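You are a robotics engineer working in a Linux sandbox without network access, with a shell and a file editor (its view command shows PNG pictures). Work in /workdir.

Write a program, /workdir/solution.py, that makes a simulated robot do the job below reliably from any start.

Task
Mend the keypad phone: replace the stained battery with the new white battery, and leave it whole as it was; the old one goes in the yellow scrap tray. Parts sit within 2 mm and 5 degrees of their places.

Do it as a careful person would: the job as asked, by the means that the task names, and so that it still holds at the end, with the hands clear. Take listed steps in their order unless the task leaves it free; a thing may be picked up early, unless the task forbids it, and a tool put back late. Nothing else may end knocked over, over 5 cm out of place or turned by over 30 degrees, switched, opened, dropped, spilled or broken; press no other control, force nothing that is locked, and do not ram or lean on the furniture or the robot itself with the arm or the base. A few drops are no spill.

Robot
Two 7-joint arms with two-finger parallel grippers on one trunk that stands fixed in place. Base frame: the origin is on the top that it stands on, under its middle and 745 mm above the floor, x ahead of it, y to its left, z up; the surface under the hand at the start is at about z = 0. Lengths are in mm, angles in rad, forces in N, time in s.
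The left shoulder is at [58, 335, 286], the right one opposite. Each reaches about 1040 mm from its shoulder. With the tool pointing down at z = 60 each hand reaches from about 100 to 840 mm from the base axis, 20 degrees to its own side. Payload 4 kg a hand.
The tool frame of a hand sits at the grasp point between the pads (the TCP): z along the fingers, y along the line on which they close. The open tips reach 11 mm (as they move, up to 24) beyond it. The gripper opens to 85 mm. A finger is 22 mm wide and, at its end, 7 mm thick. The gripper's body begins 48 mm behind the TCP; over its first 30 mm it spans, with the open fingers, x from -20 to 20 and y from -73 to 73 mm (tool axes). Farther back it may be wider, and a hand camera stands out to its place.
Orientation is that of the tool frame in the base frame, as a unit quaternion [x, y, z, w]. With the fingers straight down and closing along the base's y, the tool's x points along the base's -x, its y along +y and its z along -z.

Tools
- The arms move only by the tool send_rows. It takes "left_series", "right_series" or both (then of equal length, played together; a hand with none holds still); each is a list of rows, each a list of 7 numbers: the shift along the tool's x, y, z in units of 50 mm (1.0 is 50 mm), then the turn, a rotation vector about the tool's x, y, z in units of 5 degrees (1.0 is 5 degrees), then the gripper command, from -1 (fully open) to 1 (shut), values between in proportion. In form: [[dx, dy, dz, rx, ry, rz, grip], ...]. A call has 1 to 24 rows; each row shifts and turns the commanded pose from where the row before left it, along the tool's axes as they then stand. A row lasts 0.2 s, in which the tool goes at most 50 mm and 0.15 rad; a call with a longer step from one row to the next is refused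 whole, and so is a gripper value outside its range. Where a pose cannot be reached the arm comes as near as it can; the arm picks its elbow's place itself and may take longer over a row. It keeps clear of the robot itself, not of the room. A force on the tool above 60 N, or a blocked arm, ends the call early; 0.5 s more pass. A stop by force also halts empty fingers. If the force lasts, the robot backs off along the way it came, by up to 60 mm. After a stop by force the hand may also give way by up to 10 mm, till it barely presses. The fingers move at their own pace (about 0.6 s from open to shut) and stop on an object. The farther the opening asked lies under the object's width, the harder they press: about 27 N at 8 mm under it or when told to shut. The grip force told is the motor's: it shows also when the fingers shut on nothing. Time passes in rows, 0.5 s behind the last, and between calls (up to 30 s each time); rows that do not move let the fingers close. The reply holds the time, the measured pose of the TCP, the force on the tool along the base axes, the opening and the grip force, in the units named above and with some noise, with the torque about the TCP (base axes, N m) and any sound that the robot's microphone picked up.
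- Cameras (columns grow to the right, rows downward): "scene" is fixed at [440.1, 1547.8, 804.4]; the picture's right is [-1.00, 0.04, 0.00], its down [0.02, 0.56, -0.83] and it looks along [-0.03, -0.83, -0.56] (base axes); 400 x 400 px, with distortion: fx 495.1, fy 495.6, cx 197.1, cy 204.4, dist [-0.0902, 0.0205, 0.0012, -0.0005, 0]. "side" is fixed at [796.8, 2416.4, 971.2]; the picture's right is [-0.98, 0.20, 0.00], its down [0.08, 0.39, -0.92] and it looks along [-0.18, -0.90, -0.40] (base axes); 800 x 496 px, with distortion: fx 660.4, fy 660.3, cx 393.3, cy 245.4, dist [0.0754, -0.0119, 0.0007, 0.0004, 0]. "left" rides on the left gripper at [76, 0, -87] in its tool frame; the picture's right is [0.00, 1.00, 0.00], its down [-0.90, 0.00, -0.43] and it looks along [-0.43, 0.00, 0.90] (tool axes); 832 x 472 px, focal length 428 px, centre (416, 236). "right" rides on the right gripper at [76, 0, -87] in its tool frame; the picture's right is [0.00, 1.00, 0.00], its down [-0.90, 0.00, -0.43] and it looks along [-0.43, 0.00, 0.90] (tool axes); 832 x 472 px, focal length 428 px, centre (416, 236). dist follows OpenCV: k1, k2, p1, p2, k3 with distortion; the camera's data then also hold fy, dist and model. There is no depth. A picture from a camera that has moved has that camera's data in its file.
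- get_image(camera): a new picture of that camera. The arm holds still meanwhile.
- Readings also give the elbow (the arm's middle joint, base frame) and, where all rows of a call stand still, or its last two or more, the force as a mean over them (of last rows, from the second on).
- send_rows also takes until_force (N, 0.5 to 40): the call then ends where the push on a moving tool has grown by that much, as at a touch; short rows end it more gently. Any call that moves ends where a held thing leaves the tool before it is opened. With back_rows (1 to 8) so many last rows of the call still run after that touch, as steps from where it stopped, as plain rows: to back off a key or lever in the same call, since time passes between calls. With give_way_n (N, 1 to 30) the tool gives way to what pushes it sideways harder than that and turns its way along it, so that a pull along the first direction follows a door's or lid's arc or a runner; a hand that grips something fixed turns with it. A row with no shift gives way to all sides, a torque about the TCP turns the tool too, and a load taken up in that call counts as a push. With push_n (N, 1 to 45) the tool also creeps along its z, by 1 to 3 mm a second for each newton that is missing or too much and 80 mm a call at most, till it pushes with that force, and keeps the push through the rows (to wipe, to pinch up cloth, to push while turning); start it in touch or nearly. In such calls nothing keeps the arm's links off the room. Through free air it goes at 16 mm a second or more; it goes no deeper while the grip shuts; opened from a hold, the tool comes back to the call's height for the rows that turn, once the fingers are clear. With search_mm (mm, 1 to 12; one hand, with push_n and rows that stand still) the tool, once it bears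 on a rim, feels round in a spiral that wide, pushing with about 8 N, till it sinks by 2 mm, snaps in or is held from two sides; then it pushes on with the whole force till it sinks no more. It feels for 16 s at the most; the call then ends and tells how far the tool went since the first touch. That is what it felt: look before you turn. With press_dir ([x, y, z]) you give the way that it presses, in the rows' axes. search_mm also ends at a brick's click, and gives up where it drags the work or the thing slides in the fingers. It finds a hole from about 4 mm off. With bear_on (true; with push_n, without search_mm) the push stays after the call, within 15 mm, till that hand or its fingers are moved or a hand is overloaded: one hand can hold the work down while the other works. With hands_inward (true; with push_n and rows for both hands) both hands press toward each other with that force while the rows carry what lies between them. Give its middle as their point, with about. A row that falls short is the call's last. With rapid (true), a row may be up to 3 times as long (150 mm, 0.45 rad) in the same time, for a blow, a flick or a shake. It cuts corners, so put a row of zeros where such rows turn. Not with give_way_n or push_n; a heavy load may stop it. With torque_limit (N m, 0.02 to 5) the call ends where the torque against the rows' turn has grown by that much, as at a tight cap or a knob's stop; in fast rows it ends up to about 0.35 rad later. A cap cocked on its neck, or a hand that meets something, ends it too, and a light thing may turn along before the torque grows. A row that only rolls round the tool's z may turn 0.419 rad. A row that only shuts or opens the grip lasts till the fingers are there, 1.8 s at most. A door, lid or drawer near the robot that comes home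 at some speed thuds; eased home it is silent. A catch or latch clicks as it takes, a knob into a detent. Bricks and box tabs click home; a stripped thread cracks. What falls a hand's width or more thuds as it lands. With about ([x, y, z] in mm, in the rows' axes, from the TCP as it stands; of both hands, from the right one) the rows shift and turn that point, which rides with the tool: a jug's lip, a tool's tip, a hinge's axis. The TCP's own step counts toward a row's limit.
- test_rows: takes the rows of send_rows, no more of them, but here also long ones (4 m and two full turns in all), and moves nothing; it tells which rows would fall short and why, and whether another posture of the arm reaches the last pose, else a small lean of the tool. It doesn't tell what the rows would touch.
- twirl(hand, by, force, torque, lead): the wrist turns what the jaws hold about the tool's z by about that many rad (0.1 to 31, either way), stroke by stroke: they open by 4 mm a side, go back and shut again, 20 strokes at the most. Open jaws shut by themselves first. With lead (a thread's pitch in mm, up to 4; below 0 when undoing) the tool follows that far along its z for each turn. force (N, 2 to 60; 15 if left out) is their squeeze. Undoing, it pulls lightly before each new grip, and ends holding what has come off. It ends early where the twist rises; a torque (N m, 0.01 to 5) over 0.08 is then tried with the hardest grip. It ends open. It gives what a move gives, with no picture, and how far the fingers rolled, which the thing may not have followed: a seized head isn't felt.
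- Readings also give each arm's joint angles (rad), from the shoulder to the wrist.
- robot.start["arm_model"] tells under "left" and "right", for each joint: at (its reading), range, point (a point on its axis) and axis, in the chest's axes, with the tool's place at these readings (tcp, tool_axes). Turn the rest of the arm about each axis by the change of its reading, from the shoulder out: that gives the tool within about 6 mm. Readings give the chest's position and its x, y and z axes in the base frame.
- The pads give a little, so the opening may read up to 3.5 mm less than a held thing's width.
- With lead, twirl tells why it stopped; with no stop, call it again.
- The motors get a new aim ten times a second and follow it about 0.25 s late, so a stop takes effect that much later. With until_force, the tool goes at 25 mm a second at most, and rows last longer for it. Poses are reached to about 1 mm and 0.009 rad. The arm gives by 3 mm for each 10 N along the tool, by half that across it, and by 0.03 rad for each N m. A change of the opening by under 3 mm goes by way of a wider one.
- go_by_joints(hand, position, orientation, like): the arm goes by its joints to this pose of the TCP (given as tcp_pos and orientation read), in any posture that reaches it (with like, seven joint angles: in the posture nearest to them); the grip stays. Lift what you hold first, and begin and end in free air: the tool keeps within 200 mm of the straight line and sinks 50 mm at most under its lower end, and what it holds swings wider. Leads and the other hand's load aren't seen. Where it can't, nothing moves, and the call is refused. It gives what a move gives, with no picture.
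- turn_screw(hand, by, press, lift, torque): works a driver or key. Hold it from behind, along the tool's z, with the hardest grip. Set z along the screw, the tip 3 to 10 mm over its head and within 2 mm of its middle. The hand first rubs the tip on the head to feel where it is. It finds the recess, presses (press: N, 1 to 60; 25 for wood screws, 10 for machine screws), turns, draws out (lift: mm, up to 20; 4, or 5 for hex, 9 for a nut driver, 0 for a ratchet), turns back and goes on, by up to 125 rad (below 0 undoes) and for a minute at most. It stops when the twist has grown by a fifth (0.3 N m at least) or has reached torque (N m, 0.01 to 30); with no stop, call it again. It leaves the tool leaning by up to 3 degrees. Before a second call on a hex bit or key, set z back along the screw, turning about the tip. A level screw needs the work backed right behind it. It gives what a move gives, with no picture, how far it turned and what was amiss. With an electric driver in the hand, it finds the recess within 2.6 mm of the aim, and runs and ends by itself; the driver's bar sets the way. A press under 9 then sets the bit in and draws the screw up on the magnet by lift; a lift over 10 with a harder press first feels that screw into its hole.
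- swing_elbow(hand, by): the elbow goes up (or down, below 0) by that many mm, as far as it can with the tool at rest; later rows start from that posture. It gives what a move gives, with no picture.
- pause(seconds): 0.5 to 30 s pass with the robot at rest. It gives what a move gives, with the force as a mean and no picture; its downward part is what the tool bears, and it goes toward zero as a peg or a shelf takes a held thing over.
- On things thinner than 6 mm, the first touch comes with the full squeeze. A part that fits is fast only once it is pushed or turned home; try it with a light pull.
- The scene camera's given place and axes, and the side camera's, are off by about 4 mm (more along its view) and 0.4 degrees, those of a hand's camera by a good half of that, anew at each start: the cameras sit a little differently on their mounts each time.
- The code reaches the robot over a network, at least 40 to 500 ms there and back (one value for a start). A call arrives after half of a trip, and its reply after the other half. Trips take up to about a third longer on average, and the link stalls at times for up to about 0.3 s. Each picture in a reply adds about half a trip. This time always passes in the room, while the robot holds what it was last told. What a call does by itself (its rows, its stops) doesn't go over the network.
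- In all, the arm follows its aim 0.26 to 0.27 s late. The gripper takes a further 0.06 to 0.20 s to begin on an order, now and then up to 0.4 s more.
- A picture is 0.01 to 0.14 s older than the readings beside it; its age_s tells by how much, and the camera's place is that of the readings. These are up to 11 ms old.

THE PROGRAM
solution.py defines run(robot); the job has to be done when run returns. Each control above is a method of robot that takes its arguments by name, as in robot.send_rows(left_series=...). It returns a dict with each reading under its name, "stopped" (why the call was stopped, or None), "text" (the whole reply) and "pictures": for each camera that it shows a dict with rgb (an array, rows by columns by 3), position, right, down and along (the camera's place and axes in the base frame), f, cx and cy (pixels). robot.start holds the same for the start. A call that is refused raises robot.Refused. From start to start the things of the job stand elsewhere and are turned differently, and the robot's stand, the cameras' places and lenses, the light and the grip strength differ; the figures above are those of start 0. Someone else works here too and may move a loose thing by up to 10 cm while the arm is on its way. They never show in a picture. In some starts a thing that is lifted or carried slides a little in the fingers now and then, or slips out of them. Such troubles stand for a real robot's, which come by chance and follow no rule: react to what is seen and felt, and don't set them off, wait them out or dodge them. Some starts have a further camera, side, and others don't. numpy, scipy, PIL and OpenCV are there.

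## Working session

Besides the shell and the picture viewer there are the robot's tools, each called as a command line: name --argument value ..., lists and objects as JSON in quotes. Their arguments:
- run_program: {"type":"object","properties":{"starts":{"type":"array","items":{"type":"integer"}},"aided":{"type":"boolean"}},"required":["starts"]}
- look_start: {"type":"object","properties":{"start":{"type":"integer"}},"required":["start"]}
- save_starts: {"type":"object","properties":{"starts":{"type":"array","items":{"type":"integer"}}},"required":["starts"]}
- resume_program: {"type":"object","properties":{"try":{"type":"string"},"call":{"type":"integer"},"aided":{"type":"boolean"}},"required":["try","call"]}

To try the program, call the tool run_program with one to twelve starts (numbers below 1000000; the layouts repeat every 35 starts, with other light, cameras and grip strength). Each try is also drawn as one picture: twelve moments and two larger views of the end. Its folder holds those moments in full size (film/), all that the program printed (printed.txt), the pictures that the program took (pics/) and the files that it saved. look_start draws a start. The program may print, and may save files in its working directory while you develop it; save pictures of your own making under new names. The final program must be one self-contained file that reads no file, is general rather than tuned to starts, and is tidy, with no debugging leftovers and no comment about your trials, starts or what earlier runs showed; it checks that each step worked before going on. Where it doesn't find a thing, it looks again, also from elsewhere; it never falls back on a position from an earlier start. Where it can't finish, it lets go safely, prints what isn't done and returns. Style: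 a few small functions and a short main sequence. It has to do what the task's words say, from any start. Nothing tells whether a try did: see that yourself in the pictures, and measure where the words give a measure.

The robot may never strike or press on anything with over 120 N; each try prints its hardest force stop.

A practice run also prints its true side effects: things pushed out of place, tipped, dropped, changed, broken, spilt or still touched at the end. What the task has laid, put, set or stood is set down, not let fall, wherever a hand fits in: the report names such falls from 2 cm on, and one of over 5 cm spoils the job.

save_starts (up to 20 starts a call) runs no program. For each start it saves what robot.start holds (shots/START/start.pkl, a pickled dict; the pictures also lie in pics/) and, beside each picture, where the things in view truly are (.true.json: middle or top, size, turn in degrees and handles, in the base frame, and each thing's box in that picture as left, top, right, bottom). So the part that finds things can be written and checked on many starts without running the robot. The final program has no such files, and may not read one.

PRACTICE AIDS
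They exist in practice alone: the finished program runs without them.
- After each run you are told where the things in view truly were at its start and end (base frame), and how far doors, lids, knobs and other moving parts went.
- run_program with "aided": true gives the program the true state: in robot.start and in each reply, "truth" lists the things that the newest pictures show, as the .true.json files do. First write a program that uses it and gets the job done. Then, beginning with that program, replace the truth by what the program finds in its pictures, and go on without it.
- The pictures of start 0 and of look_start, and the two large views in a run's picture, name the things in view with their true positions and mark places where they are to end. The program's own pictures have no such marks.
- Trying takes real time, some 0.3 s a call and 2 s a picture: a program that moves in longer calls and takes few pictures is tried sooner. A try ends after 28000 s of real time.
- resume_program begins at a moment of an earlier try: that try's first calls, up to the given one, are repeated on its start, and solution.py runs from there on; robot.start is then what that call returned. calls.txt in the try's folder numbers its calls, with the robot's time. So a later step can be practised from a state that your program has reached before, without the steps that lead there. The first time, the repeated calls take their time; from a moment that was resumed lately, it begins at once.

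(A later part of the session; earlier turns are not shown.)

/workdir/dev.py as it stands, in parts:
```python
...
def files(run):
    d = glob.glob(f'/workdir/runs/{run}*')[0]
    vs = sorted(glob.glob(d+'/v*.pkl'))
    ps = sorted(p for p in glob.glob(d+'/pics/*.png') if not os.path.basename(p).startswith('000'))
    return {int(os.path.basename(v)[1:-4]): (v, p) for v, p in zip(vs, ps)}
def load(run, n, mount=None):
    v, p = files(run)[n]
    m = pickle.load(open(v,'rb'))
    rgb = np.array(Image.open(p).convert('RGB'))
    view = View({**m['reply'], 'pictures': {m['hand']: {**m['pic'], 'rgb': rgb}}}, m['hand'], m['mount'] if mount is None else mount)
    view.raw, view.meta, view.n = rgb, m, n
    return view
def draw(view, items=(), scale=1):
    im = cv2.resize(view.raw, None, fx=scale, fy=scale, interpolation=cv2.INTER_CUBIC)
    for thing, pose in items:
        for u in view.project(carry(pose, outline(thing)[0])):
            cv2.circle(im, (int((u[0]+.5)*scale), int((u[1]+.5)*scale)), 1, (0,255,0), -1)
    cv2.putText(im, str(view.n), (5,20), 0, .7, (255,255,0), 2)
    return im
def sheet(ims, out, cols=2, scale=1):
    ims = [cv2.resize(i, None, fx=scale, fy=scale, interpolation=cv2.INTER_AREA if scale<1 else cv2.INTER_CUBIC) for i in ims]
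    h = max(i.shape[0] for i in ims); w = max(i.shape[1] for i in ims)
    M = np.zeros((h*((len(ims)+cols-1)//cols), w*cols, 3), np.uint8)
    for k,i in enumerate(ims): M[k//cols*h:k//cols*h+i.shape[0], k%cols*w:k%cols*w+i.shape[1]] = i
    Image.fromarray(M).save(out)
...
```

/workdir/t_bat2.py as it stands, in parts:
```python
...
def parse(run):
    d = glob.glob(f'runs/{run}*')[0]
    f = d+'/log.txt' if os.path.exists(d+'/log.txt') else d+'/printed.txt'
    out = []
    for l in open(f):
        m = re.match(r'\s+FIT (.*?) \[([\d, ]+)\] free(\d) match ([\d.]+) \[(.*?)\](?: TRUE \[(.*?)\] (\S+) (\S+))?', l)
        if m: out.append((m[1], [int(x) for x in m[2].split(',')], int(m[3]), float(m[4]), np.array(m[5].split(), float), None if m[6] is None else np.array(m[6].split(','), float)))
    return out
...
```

run_program --starts '[1,2,3,4,5,7,8,9,10,11,13,14]' --aided true

```text
start 1: the program ran to its end; ended at 291 s after 154 calls; force stops 0; side effects: none; picture: runs/013_start1/film.png
truly, at the start (base frame, mm): white battery middle [773.0, -441.0, 16.0], turned 132.0 degrees; keypad phone middle [625.0, -428.0, 30.0], turned 135.0 degrees; red battery cover middle [625.0, -428.0, 35.0], turned 135.0 degrees; yellow scrap tray top [502.0, -290.0, 4.0], turned 135.0 degrees; battery leaflet middle [452.0, -606.0, 133.0], turned 119.0 degrees; scrap tray middle [502.0, -290.0, 14.0], turned 135.0 degrees; iron phone holder middle [625.0, -428.0, 15.0], turned 135.0 degrees
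truly, at the end (base frame, mm): white battery middle [502.0, -287.0, 12.0], turned 132.0 degrees; keypad phone middle [625.0, -428.0, 30.0], turned 135.0 degrees; red battery cover middle [682.0, -315.0, 4.0], turned 135.0 degrees; yellow scrap tray top [502.0, -290.0, 4.0], turned 135.0 degrees; battery rest middle [773.0, -441.0, 7.0], turned 132.0 degrees; iron phone holder middle [625.0, -428.0, 15.0], turned 135.0 degrees; scrap tray middle [502.0, -290.0, 14.0], turned 135.0 degrees; battery leaflet middle [452.0, -606.0, 133.0], turned 119.0 degrees
stopped: could not find the stained battery; not done: put the stained battery in the tray, fit the white battery, snap the cover on

start 2: the program ran to its end; ended at 163 s after 98 calls; force stops 0; side effects: none; picture: runs/013_start2/film.png
truly, at the start (base frame, mm): white battery middle [637.0, 618.0, 16.0], turned -100.0 degrees; keypad phone middle [463.0, 520.0, 30.0], turned -135.0 degrees; red battery cover middle [463.0, 520.0, 35.0], turned -135.0 degrees; yellow scrap tray top [325.0, 396.0, 4.0], turned -135.0 degrees; iron phone holder middle [463.0, 520.0, 15.0], turned -135.0 degrees; scrap tray middle [325.0, 396.0, 14.0], turned -135.0 degrees; battery leaflet middle [686.0, 350.0, 133.0], turned -138.0 degrees; battery rest middle [637.0, 618.0, 7.0], turned -100.0 degrees
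truly, at the end (base frame, mm): white battery middle [637.0, 618.0, 16.0], turned -100.0 degrees; keypad phone middle [463.0, 520.0, 30.0], turned -135.0 degrees; red battery cover middle [351.0, 574.0, 4.0], turned -135.0 degrees; stained battery middle [325.0, 394.0, 7.0], turned -135.0 degrees; yellow scrap tray top [325.0, 396.0, 4.0], turned -135.0 degrees; iron phone holder middle [463.0, 520.0, 15.0], turned -135.0 degrees; scrap tray middle [325.0, 396.0, 14.0], turned -135.0 degrees; battery leaflet middle [686.0, 350.0, 133.0], turned -138.0 degrees; battery rest middle [637.0, 618.0, 7.0], turned -100.0 degrees
stopped: could not find the stained battery; not done: put the stained battery in the tray, fit the white battery, snap the cover on

start 3: the program ran to its end; ended at 214 s after 135 calls; force stops 0; side effects: none; picture: runs/013_start3/film.png
truly, at the start (base frame, mm): white battery middle [443.0, 658.0, 16.0], turned -149.0 degrees; keypad phone middle [463.0, 520.0, 30.0], turned -135.0 degrees; red battery cover middle [463.0, 520.0, 35.0], turned -135.0 degrees; yellow scrap tray top [325.0, 396.0, 4.0], turned -135.0 degrees; iron phone holder middle [463.0, 520.0, 15.0], turned -135.0 degrees; scrap tray middle [325.0, 396.0, 14.0], turned -135.0 degrees; battery rest middle [443.0, 658.0, 7.0], turned -149.0 degrees; battery leaflet middle [709.0, 423.0, 133.0], turned -123.0 degrees
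truly, at the end (base frame, mm): white battery middle [443.0, 658.0, 16.0], turned -149.0 degrees; keypad phone middle [463.0, 520.0, 30.0], turned -135.0 degrees; red battery cover middle [326.0, 574.0, 4.0], turned -135.0 degrees; stained battery middle [325.0, 395.0, 7.0], turned -135.0 degrees; yellow scrap tray top [325.0, 396.0, 4.0], turned -135.0 degrees; iron phone holder middle [463.0, 520.0, 15.0], turned -135.0 degrees; battery rest middle [443.0, 658.0, 7.0], turned -149.0 degrees; battery leaflet middle [709.0, 423.0, 133.0], turned -123.0 degrees; scrap tray middle [325.0, 396.0, 14.0], turned -135.0 degrees
stopped: could not find the stained battery; not done: put the stained battery in the tray, fit the white battery, snap the cover on

start 4: the program ran to its end; ended at 183 s after 130 calls; force stops 0; side effects: none; picture: runs/013_start4/film.png
truly, at the start (base frame, mm): white battery middle [596.0, 654.0, 16.0], turned -114.0 degrees; keypad phone middle [463.0, 520.0, 30.0], turned -135.0 degrees; red battery cover middle [463.0, 520.0, 35.0], turned -135.0 degrees; yellow scrap tray top [325.0, 396.0, 4.0], turned -135.0 degrees; iron phone holder middle [463.0, 520.0, 15.0], turned -135.0 degrees; scrap tray middle [325.0, 396.0, 14.0], turned -135.0 degrees; battery leaflet middle [604.0, 278.0, 133.0], turned -137.0 degrees; battery rest middle [596.0, 654.0, 7.0], turned -114.0 degrees
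truly, at the end (base frame, mm): white battery middle [457.0, 514.0, 34.0], turned -135.0 degrees; keypad phone middle [463.0, 520.0, 30.0], turned -135.0 degrees; red battery cover middle [463.0, 520.0, 35.0], turned -135.0 degrees; stained battery middle [324.0, 396.0, 7.0], turned -135.0 degrees; yellow scrap tray top [325.0, 396.0, 4.0], turned -135.0 degrees; iron phone holder middle [463.0, 520.0, 15.0], turned -135.0 degrees; scrap tray middle [325.0, 396.0, 14.0], turned -135.0 degrees; battery rest middle [596.0, 654.0, 7.0], turned -114.0 degrees; battery leaflet middle [604.0, 278.0, 133.0], turned -137.0 degrees; small yellow plug middle [771.0, 769.0, 4.0], turned -135.0 degrees

start 5: the program ran to its end; ended at 164 s after 116 calls; force stops 0; side effects: none; picture: runs/013_start5/film.png
truly, at the start (base frame, mm): white battery middle [453.0, 730.0, 16.0], turned -156.0 degrees; keypad phone middle [463.0, 520.0, 30.0], turned -135.0 degrees; red battery cover middle [463.0, 520.0, 35.0], turned -135.0 degrees; yellow scrap tray top [325.0, 396.0, 4.0], turned -135.0 degrees; iron phone holder middle [463.0, 520.0, 15.0], turned -135.0 degrees; battery leaflet middle [619.0, 324.0, 133.0], turned -131.0 degrees; scrap tray middle [325.0, 396.0, 14.0], turned -135.0 degrees; battery rest middle [453.0, 730.0, 7.0], turned -156.0 degrees
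truly, at the end (base frame, mm): white battery middle [457.0, 513.0, 34.0], turned -135.0 degrees; keypad phone middle [463.0, 520.0, 30.0], turned -135.0 degrees; red battery cover middle [463.0, 520.0, 35.0], turned -135.0 degrees; stained battery middle [326.0, 395.0, 7.0], turned -135.0 degrees; yellow scrap tray top [325.0, 396.0, 4.0], turned -135.0 degrees; iron phone holder middle [463.0, 520.0, 15.0], turned -135.0 degrees; scrap tray middle [325.0, 396.0, 14.0], turned -135.0 degrees; battery leaflet middle [619.0, 324.0, 133.0], turned -131.0 degrees; battery rest middle [453.0, 730.0, 7.0], turned -156.0 degrees; small yellow plug middle [771.0, 769.0, 4.0], turned -135.0 degrees

start 7: the program ran to its end; ended at 192 s after 109 calls; force stops 0; side effects: none; picture: runs/013_start7/film.png
truly, at the start (base frame, mm): white battery middle [538.0, 668.0, 16.0], turned -158.0 degrees; keypad phone middle [463.0, 520.0, 30.0], turned -135.0 degrees; red battery cover middle [463.0, 520.0, 35.0], turned -135.0 degrees; yellow scrap tray top [325.0, 396.0, 4.0], turned -135.0 degrees; iron phone holder middle [463.0, 520.0, 15.0], turned -135.0 degrees; battery rest middle [538.0, 668.0, 7.0], turned -158.0 degrees; battery leaflet middle [571.0, 335.0, 133.0], turned -143.0 degrees; scrap tray middle [325.0, 396.0, 14.0], turned -135.0 degrees; small yellow plug middle [771.0, 769.0, 4.0], turned -135.0 degrees; yellow lead middle [700.0, 877.0, 2.0]
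truly, at the end (base frame, mm): white battery middle [538.0, 668.0, 16.0], turned -158.0 degrees; keypad phone middle [463.0, 520.0, 30.0], turned -135.0 degrees; red battery cover middle [351.0, 576.0, 4.0], turned -135.0 degrees; stained battery middle [325.0, 397.0, 7.0], turned -135.0 degrees; yellow scrap tray top [325.0, 396.0, 4.0], turned -135.0 degrees; iron phone holder middle [463.0, 520.0, 15.0], turned -135.0 degrees; battery leaflet middle [571.0, 335.0, 133.0], turned -143.0 degrees; battery rest middle [538.0, 668.0, 7.0], turned -158.0 degrees; scrap tray middle [325.0, 396.0, 14.0], turned -135.0 degrees
stopped: could not find the stained battery; not done: put the stained battery in the tray, fit the white battery, snap the cover on

start 8: the program ran to its end; ended at 293 s after 166 calls; force stops 0; side effects: none; picture: runs/013_start8/film.png
truly, at the start (base frame, mm): white battery middle [461.0, 683.0, 16.0], turned -99.0 degrees; keypad phone middle [463.0, 520.0, 30.0], turned -135.0 degrees; red battery cover middle [463.0, 520.0, 35.0], turned -135.0 degrees; yellow scrap tray top [325.0, 396.0, 4.0], turned -135.0 degrees; battery rest middle [461.0, 683.0, 7.0], turned -99.0 degrees; iron phone holder middle [463.0, 520.0, 15.0], turned -135.0 degrees; battery leaflet middle [612.0, 352.0, 133.0], turned -125.0 degrees; scrap tray middle [325.0, 396.0, 14.0], turned -135.0 degrees
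truly, at the end (base frame, mm): white battery middle [461.0, 683.0, 16.0], turned -99.0 degrees; keypad phone middle [463.0, 520.0, 30.0], turned -135.0 degrees; red battery cover middle [351.0, 575.0, 4.0], turned -135.0 degrees; stained battery middle [325.0, 396.0, 7.0], turned -135.0 degrees; yellow scrap tray top [325.0, 396.0, 4.0], turned -135.0 degrees; iron phone holder middle [463.0, 520.0, 15.0], turned -135.0 degrees; battery leaflet middle [612.0, 352.0, 133.0], turned -125.0 degrees; battery rest middle [461.0, 683.0, 7.0], turned -99.0 degrees; scrap tray middle [325.0, 396.0, 14.0], turned -135.0 degrees
stopped: could not find the stained battery; not done: put the stained battery in the tray, fit the white battery, snap the cover on

start 9: the program ran to its end; ended at 238 s after 147 calls; force stops 0; side effects: none; picture: runs/013_start9/film.png
truly, at the start (base frame, mm): white battery middle [479.0, 714.0, 16.0], turned -105.0 degrees; keypad phone middle [463.0, 520.0, 30.0], turned -135.0 degrees; red battery cover middle [463.0, 520.0, 35.0], turned -135.0 degrees; yellow scrap tray top [325.0, 396.0, 4.0], turned -135.0 degrees; iron phone holder middle [463.0, 520.0, 15.0], turned -135.0 degrees; battery rest middle [479.0, 714.0, 7.0], turned -105.0 degrees; scrap tray middle [325.0, 396.0, 14.0], turned -135.0 degrees; battery leaflet middle [706.0, 363.0, 133.0], turned -119.0 degrees; small yellow plug middle [771.0, 769.0, 4.0], turned -135.0 degrees
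truly, at the end (base frame, mm): white battery middle [457.0, 513.0, 34.0], turned -135.0 degrees; keypad phone middle [463.0, 520.0, 30.0], turned -135.0 degrees; red battery cover middle [463.0, 520.0, 35.0], turned -135.0 degrees; stained battery middle [325.0, 397.0, 7.0], turned -135.0 degrees; yellow scrap tray top [325.0, 396.0, 4.0], turned -135.0 degrees; iron phone holder middle [463.0, 520.0, 15.0], turned -135.0 degrees; scrap tray middle [325.0, 396.0, 14.0], turned -135.0 degrees; battery rest middle [479.0, 714.0, 7.0], turned -105.0 degrees; battery leaflet middle [706.0, 363.0, 133.0], turned -119.0 degrees; small yellow plug middle [771.0, 769.0, 4.0], turned -135.0 degrees

start 10: the program ran to its end; ended at 184 s after 121 calls; force stops 0; side effects: none; picture: runs/013_start10/film.png
truly, at the start (base frame, mm): white battery middle [586.0, 640.0, 16.0], turned -163.0 degrees; keypad phone middle [463.0, 520.0, 30.0], turned -135.0 degrees; red battery cover middle [463.0, 520.0, 35.0], turned -135.0 degrees; yellow scrap tray top [325.0, 396.0, 4.0], turned -135.0 degrees; iron phone holder middle [463.0, 520.0, 15.0], turned -135.0 degrees; scrap tray middle [325.0, 396.0, 14.0], turned -135.0 degrees; battery leaflet middle [672.0, 462.0, 133.0], turned -133.0 degrees; battery rest middle [586.0, 640.0, 7.0], turned -163.0 degrees
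truly, at the end (base frame, mm): white battery middle [457.0, 513.0, 34.0], turned -135.0 degrees; keypad phone middle [463.0, 520.0, 30.0], turned -135.0 degrees; red battery cover middle [463.0, 520.0, 35.0], turned -135.0 degrees; stained battery middle [324.0, 396.0, 7.0], turned -135.0 degrees; yellow scrap tray top [325.0, 396.0, 4.0], turned -135.0 degrees; iron phone holder middle [463.0, 520.0, 15.0], turned -135.0 degrees; battery leaflet middle [672.0, 462.0, 133.0], turned -133.0 degrees; battery rest middle [586.0, 640.0, 7.0], turned -163.0 degrees; scrap tray middle [325.0, 396.0, 14.0], turned -135.0 degrees; small yellow plug middle [771.0, 769.0, 4.0], turned -135.0 degrees

start 11: the program ran to its end; ended at 291 s after 167 calls; force stops 0; side effects: none; picture: runs/013_start11/film.png
truly, at the start (base frame, mm): white battery middle [434.0, 661.0, 16.0], turned -148.0 degrees; keypad phone middle [463.0, 520.0, 30.0], turned -135.0 degrees; red battery cover middle [463.0, 520.0, 35.0], turned -135.0 degrees; yellow scrap tray top [325.0, 396.0, 4.0], turned -135.0 degrees; iron phone holder middle [463.0, 520.0, 15.0], turned -135.0 degrees; battery rest middle [434.0, 661.0, 7.0], turned -148.0 degrees; scrap tray middle [325.0, 396.0, 14.0], turned -135.0 degrees; battery leaflet middle [702.0, 387.0, 133.0], turned -117.0 degrees
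truly, at the end (base frame, mm): white battery middle [434.0, 661.0, 16.0], turned -148.0 degrees; keypad phone middle [463.0, 520.0, 30.0], turned -135.0 degrees; red battery cover middle [317.0, 572.0, 4.0], turned -135.0 degrees; stained battery middle [324.0, 396.0, 7.0], turned -135.0 degrees; yellow scrap tray top [325.0, 396.0, 4.0], turned -135.0 degrees; iron phone holder middle [463.0, 520.0, 15.0], turned -135.0 degrees; battery rest middle [434.0, 661.0, 7.0], turned -148.0 degrees; scrap tray middle [325.0, 396.0, 14.0], turned -135.0 degrees; battery leaflet middle [702.0, 387.0, 133.0], turned -117.0 degrees
stopped: could not find the stained battery; not done: put the stained battery in the tray, fit the white battery, snap the cover on

start 13: the program ran to its end; ended at 192 s after 110 calls; force stops 0; side effects: none; picture: runs/013_start13/film.png
truly, at the start (base frame, mm): white battery middle [616.0, 604.0, 16.0], turned -145.0 degrees; keypad phone middle [463.0, 520.0, 30.0], turned -135.0 degrees; red battery cover middle [463.0, 520.0, 35.0], turned -135.0 degrees; yellow scrap tray top [325.0, 396.0, 4.0], turned -135.0 degrees; iron phone holder middle [463.0, 520.0, 15.0], turned -135.0 degrees; scrap tray middle [325.0, 396.0, 14.0], turned -135.0 degrees; battery leaflet middle [693.0, 395.0, 133.0], turned -129.0 degrees; battery rest middle [616.0, 604.0, 7.0], turned -145.0 degrees
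truly, at the end (base frame, mm): white battery middle [616.0, 604.0, 16.0], turned -145.0 degrees; keypad phone middle [463.0, 520.0, 30.0], turned -135.0 degrees; red battery cover middle [351.0, 574.0, 4.0], turned -135.0 degrees; stained battery middle [326.0, 396.0, 7.0], turned -135.0 degrees; yellow scrap tray top [325.0, 396.0, 4.0], turned -135.0 degrees; iron phone holder middle [463.0, 520.0, 15.0], turned -135.0 degrees; battery rest middle [616.0, 604.0, 7.0], turned -145.0 degrees; battery leaflet middle [693.0, 395.0, 133.0], turned -129.0 degrees; scrap tray middle [325.0, 396.0, 14.0], turned -135.0 degrees
stopped: could not find the stained battery; not done: put the stained battery in the tray, fit the white battery, snap the cover on

start 14: the program ran to its end; ended at 256 s after 150 calls; force stops 0; side effects: none; picture: runs/013_start14/film.png
truly, at the start (base frame, mm): white battery middle [606.0, 640.0, 16.0], turned -99.0 degrees; keypad phone middle [463.0, 520.0, 30.0], turned -135.0 degrees; red battery cover middle [463.0, 520.0, 35.0], turned -135.0 degrees; yellow scrap tray top [325.0, 396.0, 4.0], turned -135.0 degrees; iron phone holder middle [463.0, 520.0, 15.0], turned -135.0 degrees; battery leaflet middle [563.0, 353.0, 133.0], turned -137.0 degrees; battery rest middle [606.0, 640.0, 7.0], turned -99.0 degrees; scrap tray middle [325.0, 396.0, 14.0], turned -135.0 degrees
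truly, at the end (base frame, mm): white battery middle [457.0, 513.0, 34.0], turned -135.0 degrees; keypad phone middle [463.0, 520.0, 30.0], turned -135.0 degrees; red battery cover middle [463.0, 520.0, 35.0], turned -135.0 degrees; stained battery middle [326.0, 395.0, 7.0], turned -135.0 degrees; yellow scrap tray top [325.0, 396.0, 4.0], turned -135.0 degrees; iron phone holder middle [463.0, 520.0, 15.0], turned -135.0 degrees; battery leaflet middle [563.0, 353.0, 133.0], turned -137.0 degrees; scrap tray middle [325.0, 396.0, 14.0], turned -135.0 degrees; battery rest middle [606.0, 640.0, 7.0], turned -99.0 degrees; small yellow plug middle [771.0, 769.0, 4.0], turned -135.0 degrees
```

```bash
cd /workdir; for s in 1 2 3 4 5 7 8 9 10 11 13 14; do echo == $s; grep -m1 -A9 "LOOK scrap_old" runs/013_start$s/log.txt | grep -E "FIT|LOOK scrap" | cut -c1-150; done; cat > t_tray.py <<'E'
from dev import *
import sys
ims=[]
for s in (1,2,3,7,8,11,13,14):
    run=f'013_start{s}/'
    ns=[n for n,(v,p) in files(run).items() if pickle.load(open(v,'rb'))['who'].startswith('scrap_old')][:1]
    for n in ns: ims.append(draw(load(run,n))[60:420,216:616])
sheet(ims,'v1.png',4)
E
python3 t_tray.py
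```

```text
== 1
  67 LOOK scrap_old 
  70 LOOK scrap_old 
     FIT battery in the tray [67, 70] free4 match 0.69 [506.16 -295.23 8.52 0.00 0.00 -45.05] TRUE [501.0, -290.0, 7.0] 135.0 0
     FIT battery in the tray [67, 70] free4 match 0.79 [495.38 -284.43 9.36 0.00 0.00 134.92] TRUE [501.0, -290.0, 7.0] 135.0 0
     FIT battery in the tray [67, 70] free6 match 0.67 [500.04 -286.89 17.71 25.45 -17.98 136.61] TRUE [501.0, -290.0, 7.0] 135.0 0
     FIT tray [67, 70] free4 match 1.00 [501.82 -290.62 26.36 0.00 0.00 134.86] TRUE [502.0, -290.0, 14.0] 135.0 0
== 2
  69 LOOK scrap_old 
  72 LOOK scrap_old 
     FIT battery in the tray [69, 72] free4 match 0.71 [329.45 399.76 10.99 0.00 0.00 45.65] TRUE [325.0, 394.0, 7.0] -135.0 0
     FIT battery in the tray [69, 72] free4 match 0.79 [318.59 388.62 11.91 0.00 0.00 -134.20] TRUE [325.0, 394.0, 7.0] -135.0 0
     FIT battery in the tray [69, 72] free6 match 0.76 [321.73 394.25 24.86 28.50 -10.55 -133.65] TRUE [325.0, 394.0, 7.0] -135.0 0
     FIT tray [69, 72] free4 match 1.00 [324.06 396.01 28.34 0.00 0.00 45.01] TRUE [325.0, 396.0, 14.0] -135.0 0
== 3
  69 LOOK scrap_old 
  72 LOOK scrap_old 
     FIT battery in the tray [69, 72] free4 match 0.67 [328.47 397.61 8.69 0.00 0.00 44.45] TRUE [325.0, 395.0, 7.0] -135.0 0
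     FIT battery in the tray [69, 72] free4 match 0.79 [319.22 388.50 8.89 0.00 0.00 -135.39] TRUE [325.0, 395.0, 7.0] -135.0 0
     FIT battery in the tray [69, 72] free6 match 0.69 [327.16 393.68 26.73 -32.40 -20.36 -137.29] TRUE [325.0, 395.0, 7.0] -135.0 0
     FIT tray [69, 72] free4 match 1.00 [325.57 395.42 27.32 0.00 0.00 45.00] TRUE [325.0, 396.0, 14.0] -135.0 0
== 4
  69 LOOK scrap_old 
  72 LOOK scrap_old 
     FIT battery in the tray [69, 72] free4 match 0.79 [324.50 396.07 10.02 0.00 0.00 44.60] TRUE [324.0, 396.0, 7.0] -135.0 0
     FIT battery in the tray [69, 72] free4 match 0.79 [324.49 396.07 10.02 0.00 0.00 44.61] TRUE [324.0, 396.0, 7.0] -135.0 0
     FIT battery in the tray [69, 72] free6 match 0.69 [330.16 404.68 31.48 -36.52 2.15 44.14] TRUE [324.0, 396.0, 7.0] -135.0 0
     FIT tray [69, 72] free4 match 1.00 [325.03 396.13 27.53 0.00 0.00 44.89] TRUE [325.0, 396.0, 14.0] -135.0 0
== 5
  66 LOOK scrap_old 
  69 LOOK scrap_old 
     FIT battery in the tray [66, 69] free4 match 0.79 [325.47 395.34 9.70 0.00 0.00 44.84] TRUE [326.0, 395.0, 7.0] -135.0 0
     FIT battery in the tray [66, 69] free4 match 0.79 [325.47 395.35 9.71 0.00 0.00 44.84] TRUE [326.0, 395.0, 7.0] -135.0 0
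     FIT battery in the tray [66, 69] free6 match 0.71 [333.01 400.03 25.04 32.10 20.03 43.00] TRUE [326.0, 395.0, 7.0] -135.0 0
     FIT tray [66, 69] free4 match 1.00 [324.90 396.49 27.45 0.00 0.00 44.80] TRUE [325.0, 396.0, 14.0] -135.0 0
== 7
  66 LOOK scrap_old 
  69 LOOK scrap_old 
     FIT battery in the tray [66, 69] free4 match 0.71 [331.02 402.43 9.70 0.00 0.00 44.59] TRUE [325.0, 397.0, 7.0] -135.0 0
     FIT battery in the tray [66, 69] free4 match 0.67 [329.07 400.52 10.10 0.00 0.00 44.71] TRUE [325.0, 397.0, 7.0] -135.0 0
     FIT battery in the tray [66, 69] free6 match 0.71 [331.64 406.68 36.66 -39.84 8.12 45.11] TRUE [325.0, 397.0, 7.0] -135.0 0
     FIT tray [66, 69] free4 match 1.00 [325.72 396.27 28.09 0.00 0.00 44.72] TRUE [325.0, 396.0, 14.0] -135.0 0
== 8
  123 LOOK scrap_old 
  126 LOOK scrap_old 
     FIT battery in the tray [123, 126] free4 match 0.67 [327.49 399.51 10.57 0.00 0.00 45.20] TRUE [325.0, 396.0, 7.0] -135.0 0
     FIT battery in the tray [123, 126] free4 match 0.79 [318.42 390.31 10.83 0.00 0.00 -134.57] TRUE [325.0, 396.0, 7.0] -135.0 0
     FIT battery in the tray [123, 126] free6 match 0.74 [322.51 397.65 29.74 34.59 -3.73 -134.57] TRUE [325.0, 396.0, 7.0] -135.0 0
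     FIT tray [123, 126] free4 match 1.00 [324.61 395.50 28.16 0.00 0.00 45.11] TRUE [325.0, 396.0, 14.0] -135.0 0
== 9
  66 LOOK scrap_old 
  69 LOOK scrap_old 
     FIT battery in the tray [66, 69] free4 match 0.79 [325.44 396.57 9.77 0.00 0.00 44.88] TRUE [325.0, 397.0, 7.0] -135.0 0
     FIT battery in the tray [66, 69] free4 match 0.79 [325.44 396.57 9.77 0.00 0.00 44.89] TRUE [325.0, 397.0, 7.0] -135.0 0
     FIT battery in the tray [66, 69] free6 match 0.76 [332.86 401.05 24.05 31.43 20.75 43.13] TRUE [325.0, 397.0, 7.0] -135.0 0
     FIT tray [66, 69] free4 match 1.00 [325.22 396.00 27.59 0.00 0.00 44.86] TRUE [325.0, 396.0, 14.0] -135.0 0
== 10
  68 LOOK scrap_old 
  71 LOOK scrap_old 
     FIT battery in the tray [68, 71] free4 match 0.79 [324.23 396.50 10.36 0.00 0.00 44.94] TRUE [324.0, 396.0, 7.0] -135.0 0
     FIT battery in the tray [68, 71] free4 match 0.79 [324.23 396.50 10.36 0.00 0.00 44.93] TRUE [324.0, 396.0, 7.0] -135.0 0
     FIT battery in the tray [68, 71] free6 match 0.69 [331.83 401.38 26.17 31.89 20.19 43.14] TRUE [324.0, 396.0, 7.0] -135.0 0
     FIT tray [68, 71] free4 match 1.00 [324.91 396.15 28.02 0.00 0.00 44.90] TRUE [325.0, 396.0, 14.0] -135.0 0
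== 11
  121 LOOK scrap_old 
  124 LOOK scrap_old 
     FIT battery in the tray [121, 124] free4 match 0.64 [327.68 400.34 9.49 0.00 0.00 44.76] TRUE [324.0, 396.0, 7.0] -135.0 0
     FIT battery in the tray [121, 124] free4 match 0.79 [319.05 391.59 11.29 0.00 0.00 -134.69] TRUE [324.0, 396.0, 7.0] -135.0 0
     FIT battery in the tray [121, 124] free6 match 0.71 [320.93 395.83 17.94 25.61 -18.58 -132.83] TRUE [324.0, 396.0, 7.0] -135.0 0
     FIT tray [121, 124] free4 match 1.00 [325.15 396.78 27.60 0.00 0.00 44.96] TRUE [325.0, 396.0, 14.0] -135.0 0
== 13
  67 LOOK scrap_old 
  70 LOOK scrap_old 
     FIT battery in the tray [67, 70] free4 match 0.69 [329.12 400.19 9.49 0.00 0.00 45.23] TRUE [326.0, 396.0, 7.0] -135.0 0
     FIT battery in the tray [67, 70] free4 match 0.79 [319.99 390.97 9.62 0.00 0.00 -134.64] TRUE [326.0, 396.0, 7.0] -135.0 0
     FIT battery in the tray [67, 70] free6 match 0.79 [324.76 398.81 29.56 35.12 -0.59 -134.85] TRUE [326.0, 396.0, 7.0] -135.0 0
     FIT tray [67, 70] free4 match 1.00 [325.11 396.23 27.97 0.00 0.00 45.25] TRUE [325.0, 396.0, 14.0] -135.0 0
== 14
  68 LOOK scrap_old 
  71 LOOK scrap_old 
     FIT battery in the tray [68, 71] free4 match 0.69 [330.82 401.17 9.02 0.00 0.00 45.51] TRUE [326.0, 395.0, 7.0] -135.0 0
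     FIT battery in the tray [68, 71] free4 match 0.79 [325.57 395.83 9.36 0.00 0.00 45.44] TRUE [326.0, 395.0, 7.0] -135.0 0
     FIT battery in the tray [68, 71] free6 match 0.71 [333.64 400.70 25.19 33.47 21.39 43.93] TRUE [326.0, 395.0, 7.0] -135.0 0
     FIT tray [68, 71] free4 match 1.00 [325.04 396.61 27.65 0.00 0.00 45.28] TRUE [325.0, 396.0, 14.0] -135.0 0Traceback (most recent call last):
  File "/workdir/t_tray.py", line 8, in <module>
    sheet(ims,'v1.png',4)
    ~~~~~^^^^^^^^^^^^^^^^
  File "/workdir/dev.py", line 29, in sheet
    h = max(i.shape[0] for i in ims); w = max(i.shape[1] for i in ims)
ValueError: max() iterable argument is empty
```

View /workdir/v1.png

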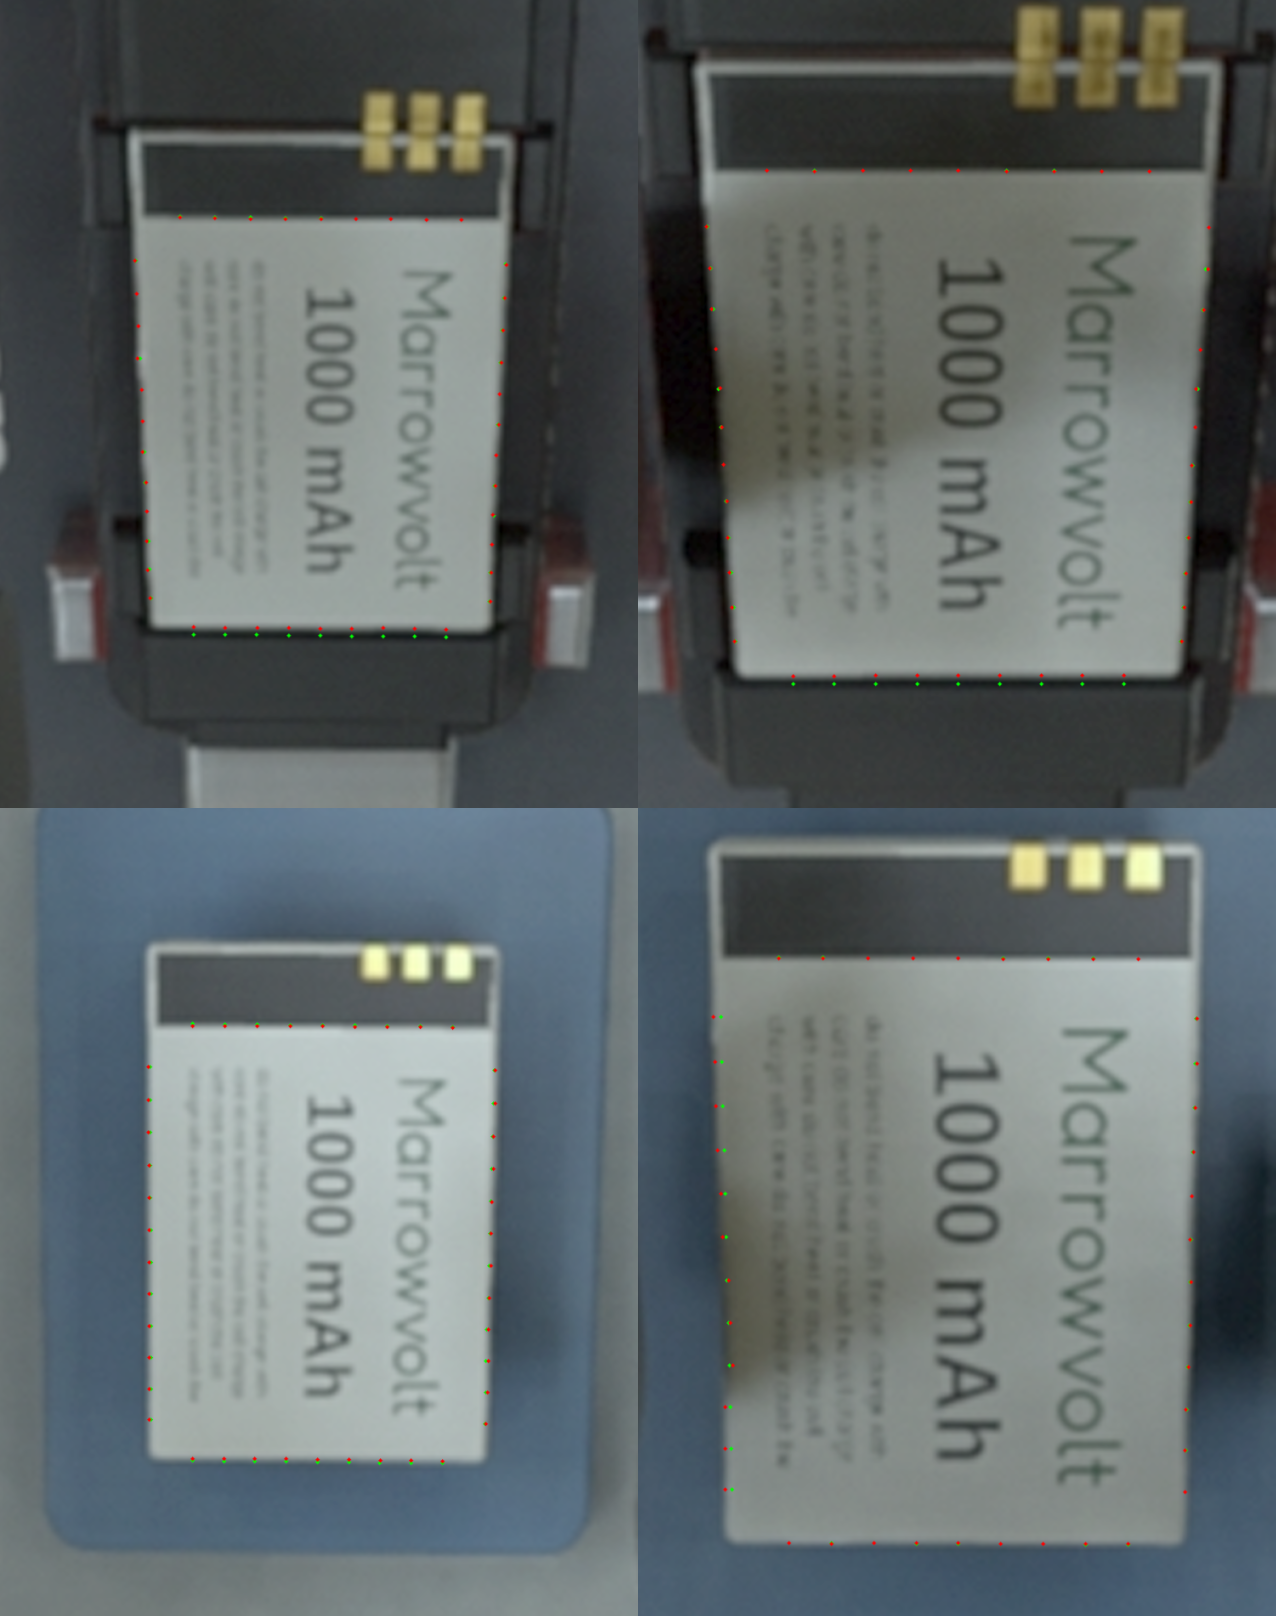

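```bash
cd /workdir && sed -i "s#d = glob.glob(f'/workdir/runs/{run}\*')\[0\]#d = '/workdir/runs/' + run.rstrip('/')#" dev.py && sed -i "s#d = glob.glob(f'runs/{run}\*')\[0\]#d = 'runs/' + run#" t_bat2.py && sed -i "s/.startswith('scrap_old')/.find('scrap_old')==0/" t_tray.py && python3 - <<'E'
from dev import *
ims=[]
for s,n in ((1,70),(2,72),(3,72),(4,72),(5,69),(7,69),(8,126),(9,69),(10,71),(11,124),(13,70),(14,71)):
    ims.append(draw(load(f'013_start{s}',n))[0:472,216:616])
sheet(ims,'v1.png',6,.7)
E
grep -v "FIT holder" runs/013_start8/log.txt | sed -n '/done: find/,/LOOK scrap_old/p' | cut -c1-170 | head -120
```

```text
done: find the phone and the parts
  29 t68.8 open_to<pick n1 392.1 449.0 319.5 0.1 -20.0 45.2 f 0 gap 60.3 
  30 t70.4 travel<close_in<pick n3 462.4 519.6 319.9 -0.1 0.0 45.0 f 1 gap 60.3 
  31 t72.7 travel<close_in<pick n7 464.0 519.6 104.3 -0.1 0.0 45.0 f 0 gap 60.3 
  32 LOOK close_in<pick 
     FIT cover [32] free4 match 1.00 [462.90 519.44 39.31 0.00 0.00 45.05] TRUE [463.0, 520.0, 35.0] -135.0 0
  33 t75.5 feel<close_in<pick n8 463.1 520.0 69.8 -0.1 0.0 45.0 f 0 gap 60.3 
  34 LOOK close_in<pick 
     FIT cover [32, 34] free4 match 0.98 [462.81 519.30 39.41 0.00 0.00 45.06] TRUE [463.0, 520.0, 35.0] -135.0 0
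  35 t78.0 feel<close_in<pick n6 462.5 518.8 54.4 -0.1 -0.1 45.0 f 1 gap 60.3 
  36 t79.0 feel<settle<close_in<pick n1 462.5 520.2 55.0 -0.1 -0.1 45.0 f 1 gap 60.3 
  37 t80.0 feel<settle<close_in<pick n1 462.8 518.9 54.6 0.2 0.3 45.0 f 2 gap 60.3 
  38 t81.0 feel<settle<close_in<pick n1 463.4 518.8 55.6 -0.1 0.0 45.1 f 0 gap 60.3 
  39 t82.0 feel<settle<close_in<pick n1 463.4 520.0 55.7 -0.1 0.0 45.1 f 1 gap 60.3 
  40 t83.0 feel<settle<close_in<pick n1 462.3 518.8 55.7 -0.0 -0.1 45.1 f 1 gap 60.3 
  41 LOOK close_in<pick 
     FIT cover [41] free4 match 1.00 [462.78 519.02 39.37 0.00 0.00 45.07] TRUE [463.0, 520.0, 35.0] -135.0 0
  42 t84.6 open_to<pick n1 462.4 518.9 55.7 0.2 -0.4 45.1 f 1 gap 46.0 
  43 t86.2 feel<pick n4 462.0 518.6 63.6 0.2 -0.4 45.1 f 1 gap 46.0 ['heard: pop']
  44 t87.2 pick n1 462.4 518.4 71.2 0.2 -0.4 45.1 f 1 gap 46.0 
  45 t89.4 travel<bring<lay_cover_aside n7 348.3 574.0 70.0 0.2 -0.4 45.1 f 0 gap 46.0 
  46 t91.9 feel<set_down<lay_cover_aside n9 349.2 575.4 29.9 0.2 -0.3 45.0 f 1 gap 46.0 
  47 t93.8 feel<set_down<lay_cover_aside n10 349.4 575.7 27.1 0.2 -0.4 45.2 f 1 gap 46.0 ['stopped in row 5 TOUCH']
  48 t95.2 open_to<let_go<set_down<lay_cover_aside n1 348.5 575.8 27.2 0.2 -0.4 45.2 f 0 gap 58.5 
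  49 t96.6 let_go<set_down<lay_cover_aside n3 348.7 575.5 66.1 0.2 -0.4 45.2 f 0 gap 58.5 
  50 LOOK lay_cover_aside 
     FIT cover [50] free4 match 1.00 [349.84 574.77 7.85 0.00 0.00 45.13] TRUE [351.0, 575.0, 4.0] -135.0 0
done: take the cover off
  51 t98.2 open_to<pick n1 348.8 575.6 66.4 0.2 -0.4 45.2 f 1 gap 48.6 
  52 t99.4 travel<close_in<pick n2 349.9 575.0 107.1 0.2 -0.4 45.2 f 1 gap 48.6 
  53 t101.1 travel<close_in<pick n4 458.1 510.4 105.2 0.0 0.0 45.0 f 1 gap 48.6 
  54 LOOK close_in<pick 
     FIT stained battery [54] free4 match 1.00 [457.17 513.59 39.69 0.00 0.00 45.12] TRUE [457.0, 513.0, 34.0] -135.0 0
  55 t104.0 feel<close_in<pick n8 457.2 513.6 70.7 -0.1 0.1 45.0 f 0 gap 48.6 
  56 LOOK close_in<pick 
     FIT stained battery [54, 56] free4 match 0.93 [456.97 513.28 38.99 0.00 0.00 45.18] TRUE [457.0, 513.0, 34.0] -135.0 0
  57 t106.4 feel<close_in<pick n6 456.5 513.1 56.4 -0.1 0.0 45.0 f 1 gap 48.6 
  58 t107.4 feel<settle<close_in<pick n1 457.5 513.3 57.7 -0.1 0.0 45.0 f 1 gap 48.6 
  59 LOOK close_in<pick 
     FIT stained battery [59] free4 match 0.95 [456.71 512.97 38.27 0.00 0.00 45.21] TRUE [457.0, 513.0, 34.0] -135.0 0
  60 t109.3 open_to<pick n1 458.8 512.3 60.4 -0.1 -0.1 45.0 f 6 gap 22.9 
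  61 t111.1 open_to<pick n1 458.6 512.2 60.5 -0.3 -0.0 45.0 f 1 gap 48.5 
  62 t112.3 pick n2 456.7 512.7 73.9 -0.1 0.0 45.1 f 1 gap 48.5 
  63 t113.5 travel<find<find_again<pick n2 457.3 511.6 133.9 0.0 0.1 45.0 f 1 gap 48.5 
  64 t114.9 travel<find<find_again<pick n3 456.3 511.6 132.7 0.1 -19.9 45.4 f 1 gap 48.5 
  65 LOOK find<find_again<pick 
  66 t116.7 travel<find<find_again<pick n3 457.2 511.6 202.9 0.2 -20.1 45.4 f 1 gap 48.5 
  67 t117.7 travel<find<find_again<pick n1 457.5 511.7 202.8 0.2 -19.9 45.3 f 1 gap 48.5 
  68 LOOK find<find_again<pick 
  69 t121.1 travel<find<find_again<pick n3 456.9 511.7 272.5 0.2 -19.9 45.3 f 1 gap 48.5 
  70 t122.1 travel<find<find_again<pick n1 457.0 511.9 272.0 0.2 -19.9 45.3 f 1 gap 48.5 
  71 LOOK find<find_again<pick 
     FIT stained battery [68, 71] free4 match 0.38 [387.06 393.48 20.10 0.00 0.00 -27.88] TRUE [457.0, 514.0, 34.0] -135.0 0
     FIT stained battery [68, 71] free4 match 0.40 [391.13 402.36 46.78 0.00 0.00 -28.35] TRUE [457.0, 514.0, 34.0] -135.0 0
     FIT stained battery [68, 71] free6 match 0.33 [394.35 407.36 59.48 -17.65 -0.04 -34.65] TRUE [457.0, 514.0, 34.0] -135.0 0
  72 t126.1 travel<find<find_again<pick n2 456.0 512.2 320.0 0.2 -19.9 45.3 f 1 gap 48.5 
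  73 t127.6 travel<find<find_again<pick n3 400.5 486.7 320.4 0.2 -20.1 24.1 f 1 gap 48.5 
  74 LOOK find<find_again<pick 
     FIT stained battery [68, 71] free4 match 0.38 [387.06 393.48 20.10 0.00 0.00 -27.88] TRUE [457.0, 514.0, 34.0] -135.0 0
     FIT stained battery [68, 71] free4 match 0.40 [391.13 402.36 46.78 0.00 0.00 -28.35] TRUE [457.0, 514.0, 34.0] -135.0 0
     FIT stained battery [68, 71] free6 match 0.33 [394.35 407.36 59.48 -17.65 -0.04 -34.65] TRUE [457.0, 514.0, 34.0] -135.0 0
  75 t132.0 travel<find<find_again<pick n3 493.0 528.4 320.1 0.1 -19.9 24.2 f 1 gap 48.5 
  76 LOOK find<find_again<pick 
     FIT stained battery [71, 74] free4 match 0.71 [372.57 603.17 12.55 0.00 0.00 134.87] TRUE [457.0, 514.0, 34.0] -135.0 0
     FIT stained battery [71, 74] free4 match 0.45 [380.31 594.24 22.11 0.00 0.00 -45.02] TRUE [457.0, 514.0, 34.0] -135.0 0
     FIT stained battery [71, 74] free6 match 0.67 [378.94 596.90 11.16 -0.38 12.70 -44.70] TRUE [457.0, 514.0, 34.0] -135.0 0
  77 t135.8 open_to<pick n1 492.6 528.0 320.2 0.1 -19.9 24.2 f 1 gap 48.5 
  78 t139.2 travel<close_in<pick n13 381.9 593.6 319.9 -0.4 13.0 -44.7 f 0 gap 48.5 
  79 t141.5 travel<close_in<pick n7 380.0 593.9 77.9 -0.5 13.1 -44.5 f 1 gap 48.5 
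  80 LOOK close_in<pick 
     FIT stained battery [80] free4 match 0.62 [373.63 604.71 -4.81 -0.12 12.71 -43.50] TRUE [457.0, 514.0, 34.0] -135.0 0
     FIT stained battery [80] free6 match 0.62 [370.86 609.60 -12.89 -6.58 19.85 -41.97] TRUE [457.0, 514.0, 34.0] -135.0 0
  81 t143.1 pick n2 381.5 594.0 94.7 -0.4 13.0 -44.5 f 1 gap 48.5 
  82 t144.3 travel<find<find_again<pick n2 381.4 593.6 154.6 -0.4 13.0 -44.5 f 1 gap 48.5 
  83 t146.1 travel<find<find_again<pick n5 381.4 593.1 155.1 0.2 -19.7 -44.5 f 1 gap 48.5 
  84 LOOK find<find_again<pick 
  85 t147.9 travel<find<find_again<pick n3 381.8 593.6 223.9 0.2 -19.8 -44.5 f 1 gap 48.5 
  86 t148.9 travel<find<find_again<pick n1 381.8 593.8 223.5 0.1 -19.7 -44.6 f 1 gap 48.5 
  87 LOOK find<find_again<pick 
     FIT stained battery [84, 87] free4 match 0.43 [352.09 580.67 17.15 0.00 0.00 135.10] TRUE [457.0, 514.0, 34.0] -135.0 0
     FIT stained battery [84, 87] free4 match 0.43 [358.50 574.29 20.70 0.00 0.00 -44.91] TRUE [457.0, 514.0, 34.0] -135.0 0
     FIT stained battery [84, 87] free6 match 0.43 [358.14 574.63 16.84 -0.62 5.91 -44.89] TRUE [457.0, 514.0, 34.0] -135.0 0
  88 t152.3 travel<find<find_again<pick n3 382.7 592.7 294.5 0.2 -19.8 -44.5 f 2 gap 48.5 
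  89 t153.3 travel<find<find_again<pick n1 382.6 592.8 293.7 0.1 -19.7 -44.6 f 1 gap 48.5 
  90 LOOK find<find_again<pick 
     FIT stained battery [87, 90] free4 match 0.53 [331.83 547.80 21.77 0.00 0.00 -44.50] TRUE [457.0, 514.0, 34.0] -135.0 0
     FIT stained battery [87, 90] free4 match 0.53 [331.81 547.79 21.70 0.00 0.00 -44.51] TRUE [457.0, 514.0, 34.0] -135.0 0
     FIT stained battery [87, 90] free6 match 0.58 [329.98 546.29 19.91 16.49 6.46 -45.69] TRUE [457.0, 514.0, 34.0] -135.0 0
  91 t157.1 travel<find<find_again<pick n1 382.8 593.0 320.3 0.2 -19.7 -44.6 f 1 gap 48.5 
  92 t160.2 travel<find<find_again<pick n11 332.5 557.1 320.0 0.2 -20.1 39.3 f 1 gap 48.5 
  93 LOOK find<find_again<pick 
     FIT stained battery [87, 90, 93] free4 match 0.35 [328.70 547.55 12.42 0.00 0.00 -44.44] TRUE [457.0, 514.0, 34.0] -135.0 0
     FIT stained battery [87, 90, 93] free4 match 0.35 [328.69 547.55 12.42 0.00 0.00 -44.47] TRUE [457.0, 514.0, 34.0] -135.0 0
     FIT stained battery [87, 90, 93] free6 match 0.48 [328.78 546.73 11.64 4.15 9.87 -46.53] TRUE [457.0, 514.0, 34.0] -135.0 0
  94 t164.7 travel<find<find_again<pick n3 410.3 619.3 320.6 0.2 -20.0 39.2 f 1 gap 48.5 
  95 LOOK find<find_again<pick 
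     FIT stained battery [90, 93, 95] free4 match 0.50 [322.60 553.10 10.27 0.00 0.00 135.04] TRUE [457.0, 514.0, 34.0] -135.0 0
     FIT stained battery [90, 93, 95] free4 match 0.50 [328.26 547.43 10.20 0.00 0.00 -44.92] TRUE [457.0, 514.0, 34.0] -135.0 0
     FIT stained battery [90, 93, 95] free6 match 0.52 [327.54 546.53 12.04 14.62 2.67 -45.35] TRUE [457.0, 514.0, 34.0] -135.0 0
  96 t168.8 travel<find<find_again<pick n3 312.8 659.1 321.5 0.1 -20.2 39.3 f 1 gap 48.5 
  97 LOOK find<find_again<pick 
     FIT stained battery [93, 95] free4 match 0.48 [322.57 552.95 9.29 0.00 0.00 134.65] TRUE [457.0, 514.0, 34.0] -135.0 0
     FIT stained battery [93, 95] free4 match 0.48 [328.19 547.27 9.30 0.00 0.00 -45.33] TRUE [457.0, 514.0, 34.0] -135.0 0
     FIT stained battery [93, 95] free6 match 0.67 [324.42 543.95 19.41 43.24 1.03 -45.14] TRUE [457.0, 514.0, 34.0] -135.0 0
  98 t173.7 travel<find<find_again<pick n6 427.8 520.4 318.5 0.3 -20.1 39.2 f 1 gap 48.5 
  99 LOOK find<find_again<pick 
     FIT stained battery [95, 97, 99] free4 match 0.29 [458.32 674.23 24.23 0.00 0.00 -99.14] TRUE [457.0, 514.0, 34.0] -135.0 0
     FIT stained battery [95, 97, 99] free4 match 0.31 [461.07 691.04 23.63 0.00 0.00 80.75] TRUE [457.0, 514.0, 34.0] -135.0 0
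     FIT stained battery [95, 97, 99] free6 match 0.50 [461.13 691.98 22.20 -2.72 9.80 79.91] TRUE [457.0, 514.0, 34.0] -135.0 0
  100 t178.6 travel<find<find_again<pick n7 197.6 561.4 318.8 -0.0 -20.3 39.2 f 1 gap 48.5 
  101 LOOK find<find_again<pick 
     FIT stained battery [97, 99, 101] free4 match 0.95 [450.03 508.93 38.70 0.00 0.00 -134.93] TRUE [457.0, 514.0, 34.0] -135.0 0
     FIT stained battery [97, 99, 101] free4 match 0.74 [455.91 514.96 38.98 0.00 0.00 44.89] TRUE [457.0, 514.0, 34.0] -135.0 0
     FIT stained battery [97, 99, 101] free6 match 0.79 [456.32 514.45 39.56 6.09 0.87 44.97] TRUE [457.0, 514.0, 34.0] -135.0 0
  102 t182.6 open_to<pick n1 198.0 561.7 318.8 0.2 -20.1 39.2 f 0 gap 42.0 
  103 t185.0 travel<close_in<pick n8 457.3 514.2 318.7 0.5 0.0 45.3 f 1 gap 42.0 
  104 t187.2 travel<close_in<pick n7 456.7 515.7 105.6 0.4 0.1 45.3 f 0 gap 42.0 
  105 LOOK close_in<pick 
     FIT stained battery [105] free4 match 0.95 [456.61 514.06 39.47 0.00 0.00 45.04] TRUE [457.0, 514.0, 34.0] -135.0 0
  106 t190.1 feel<close_in<pick n8 455.7 513.1 71.8 0.4 -0.0 45.3 f 1 gap 42.0 
```

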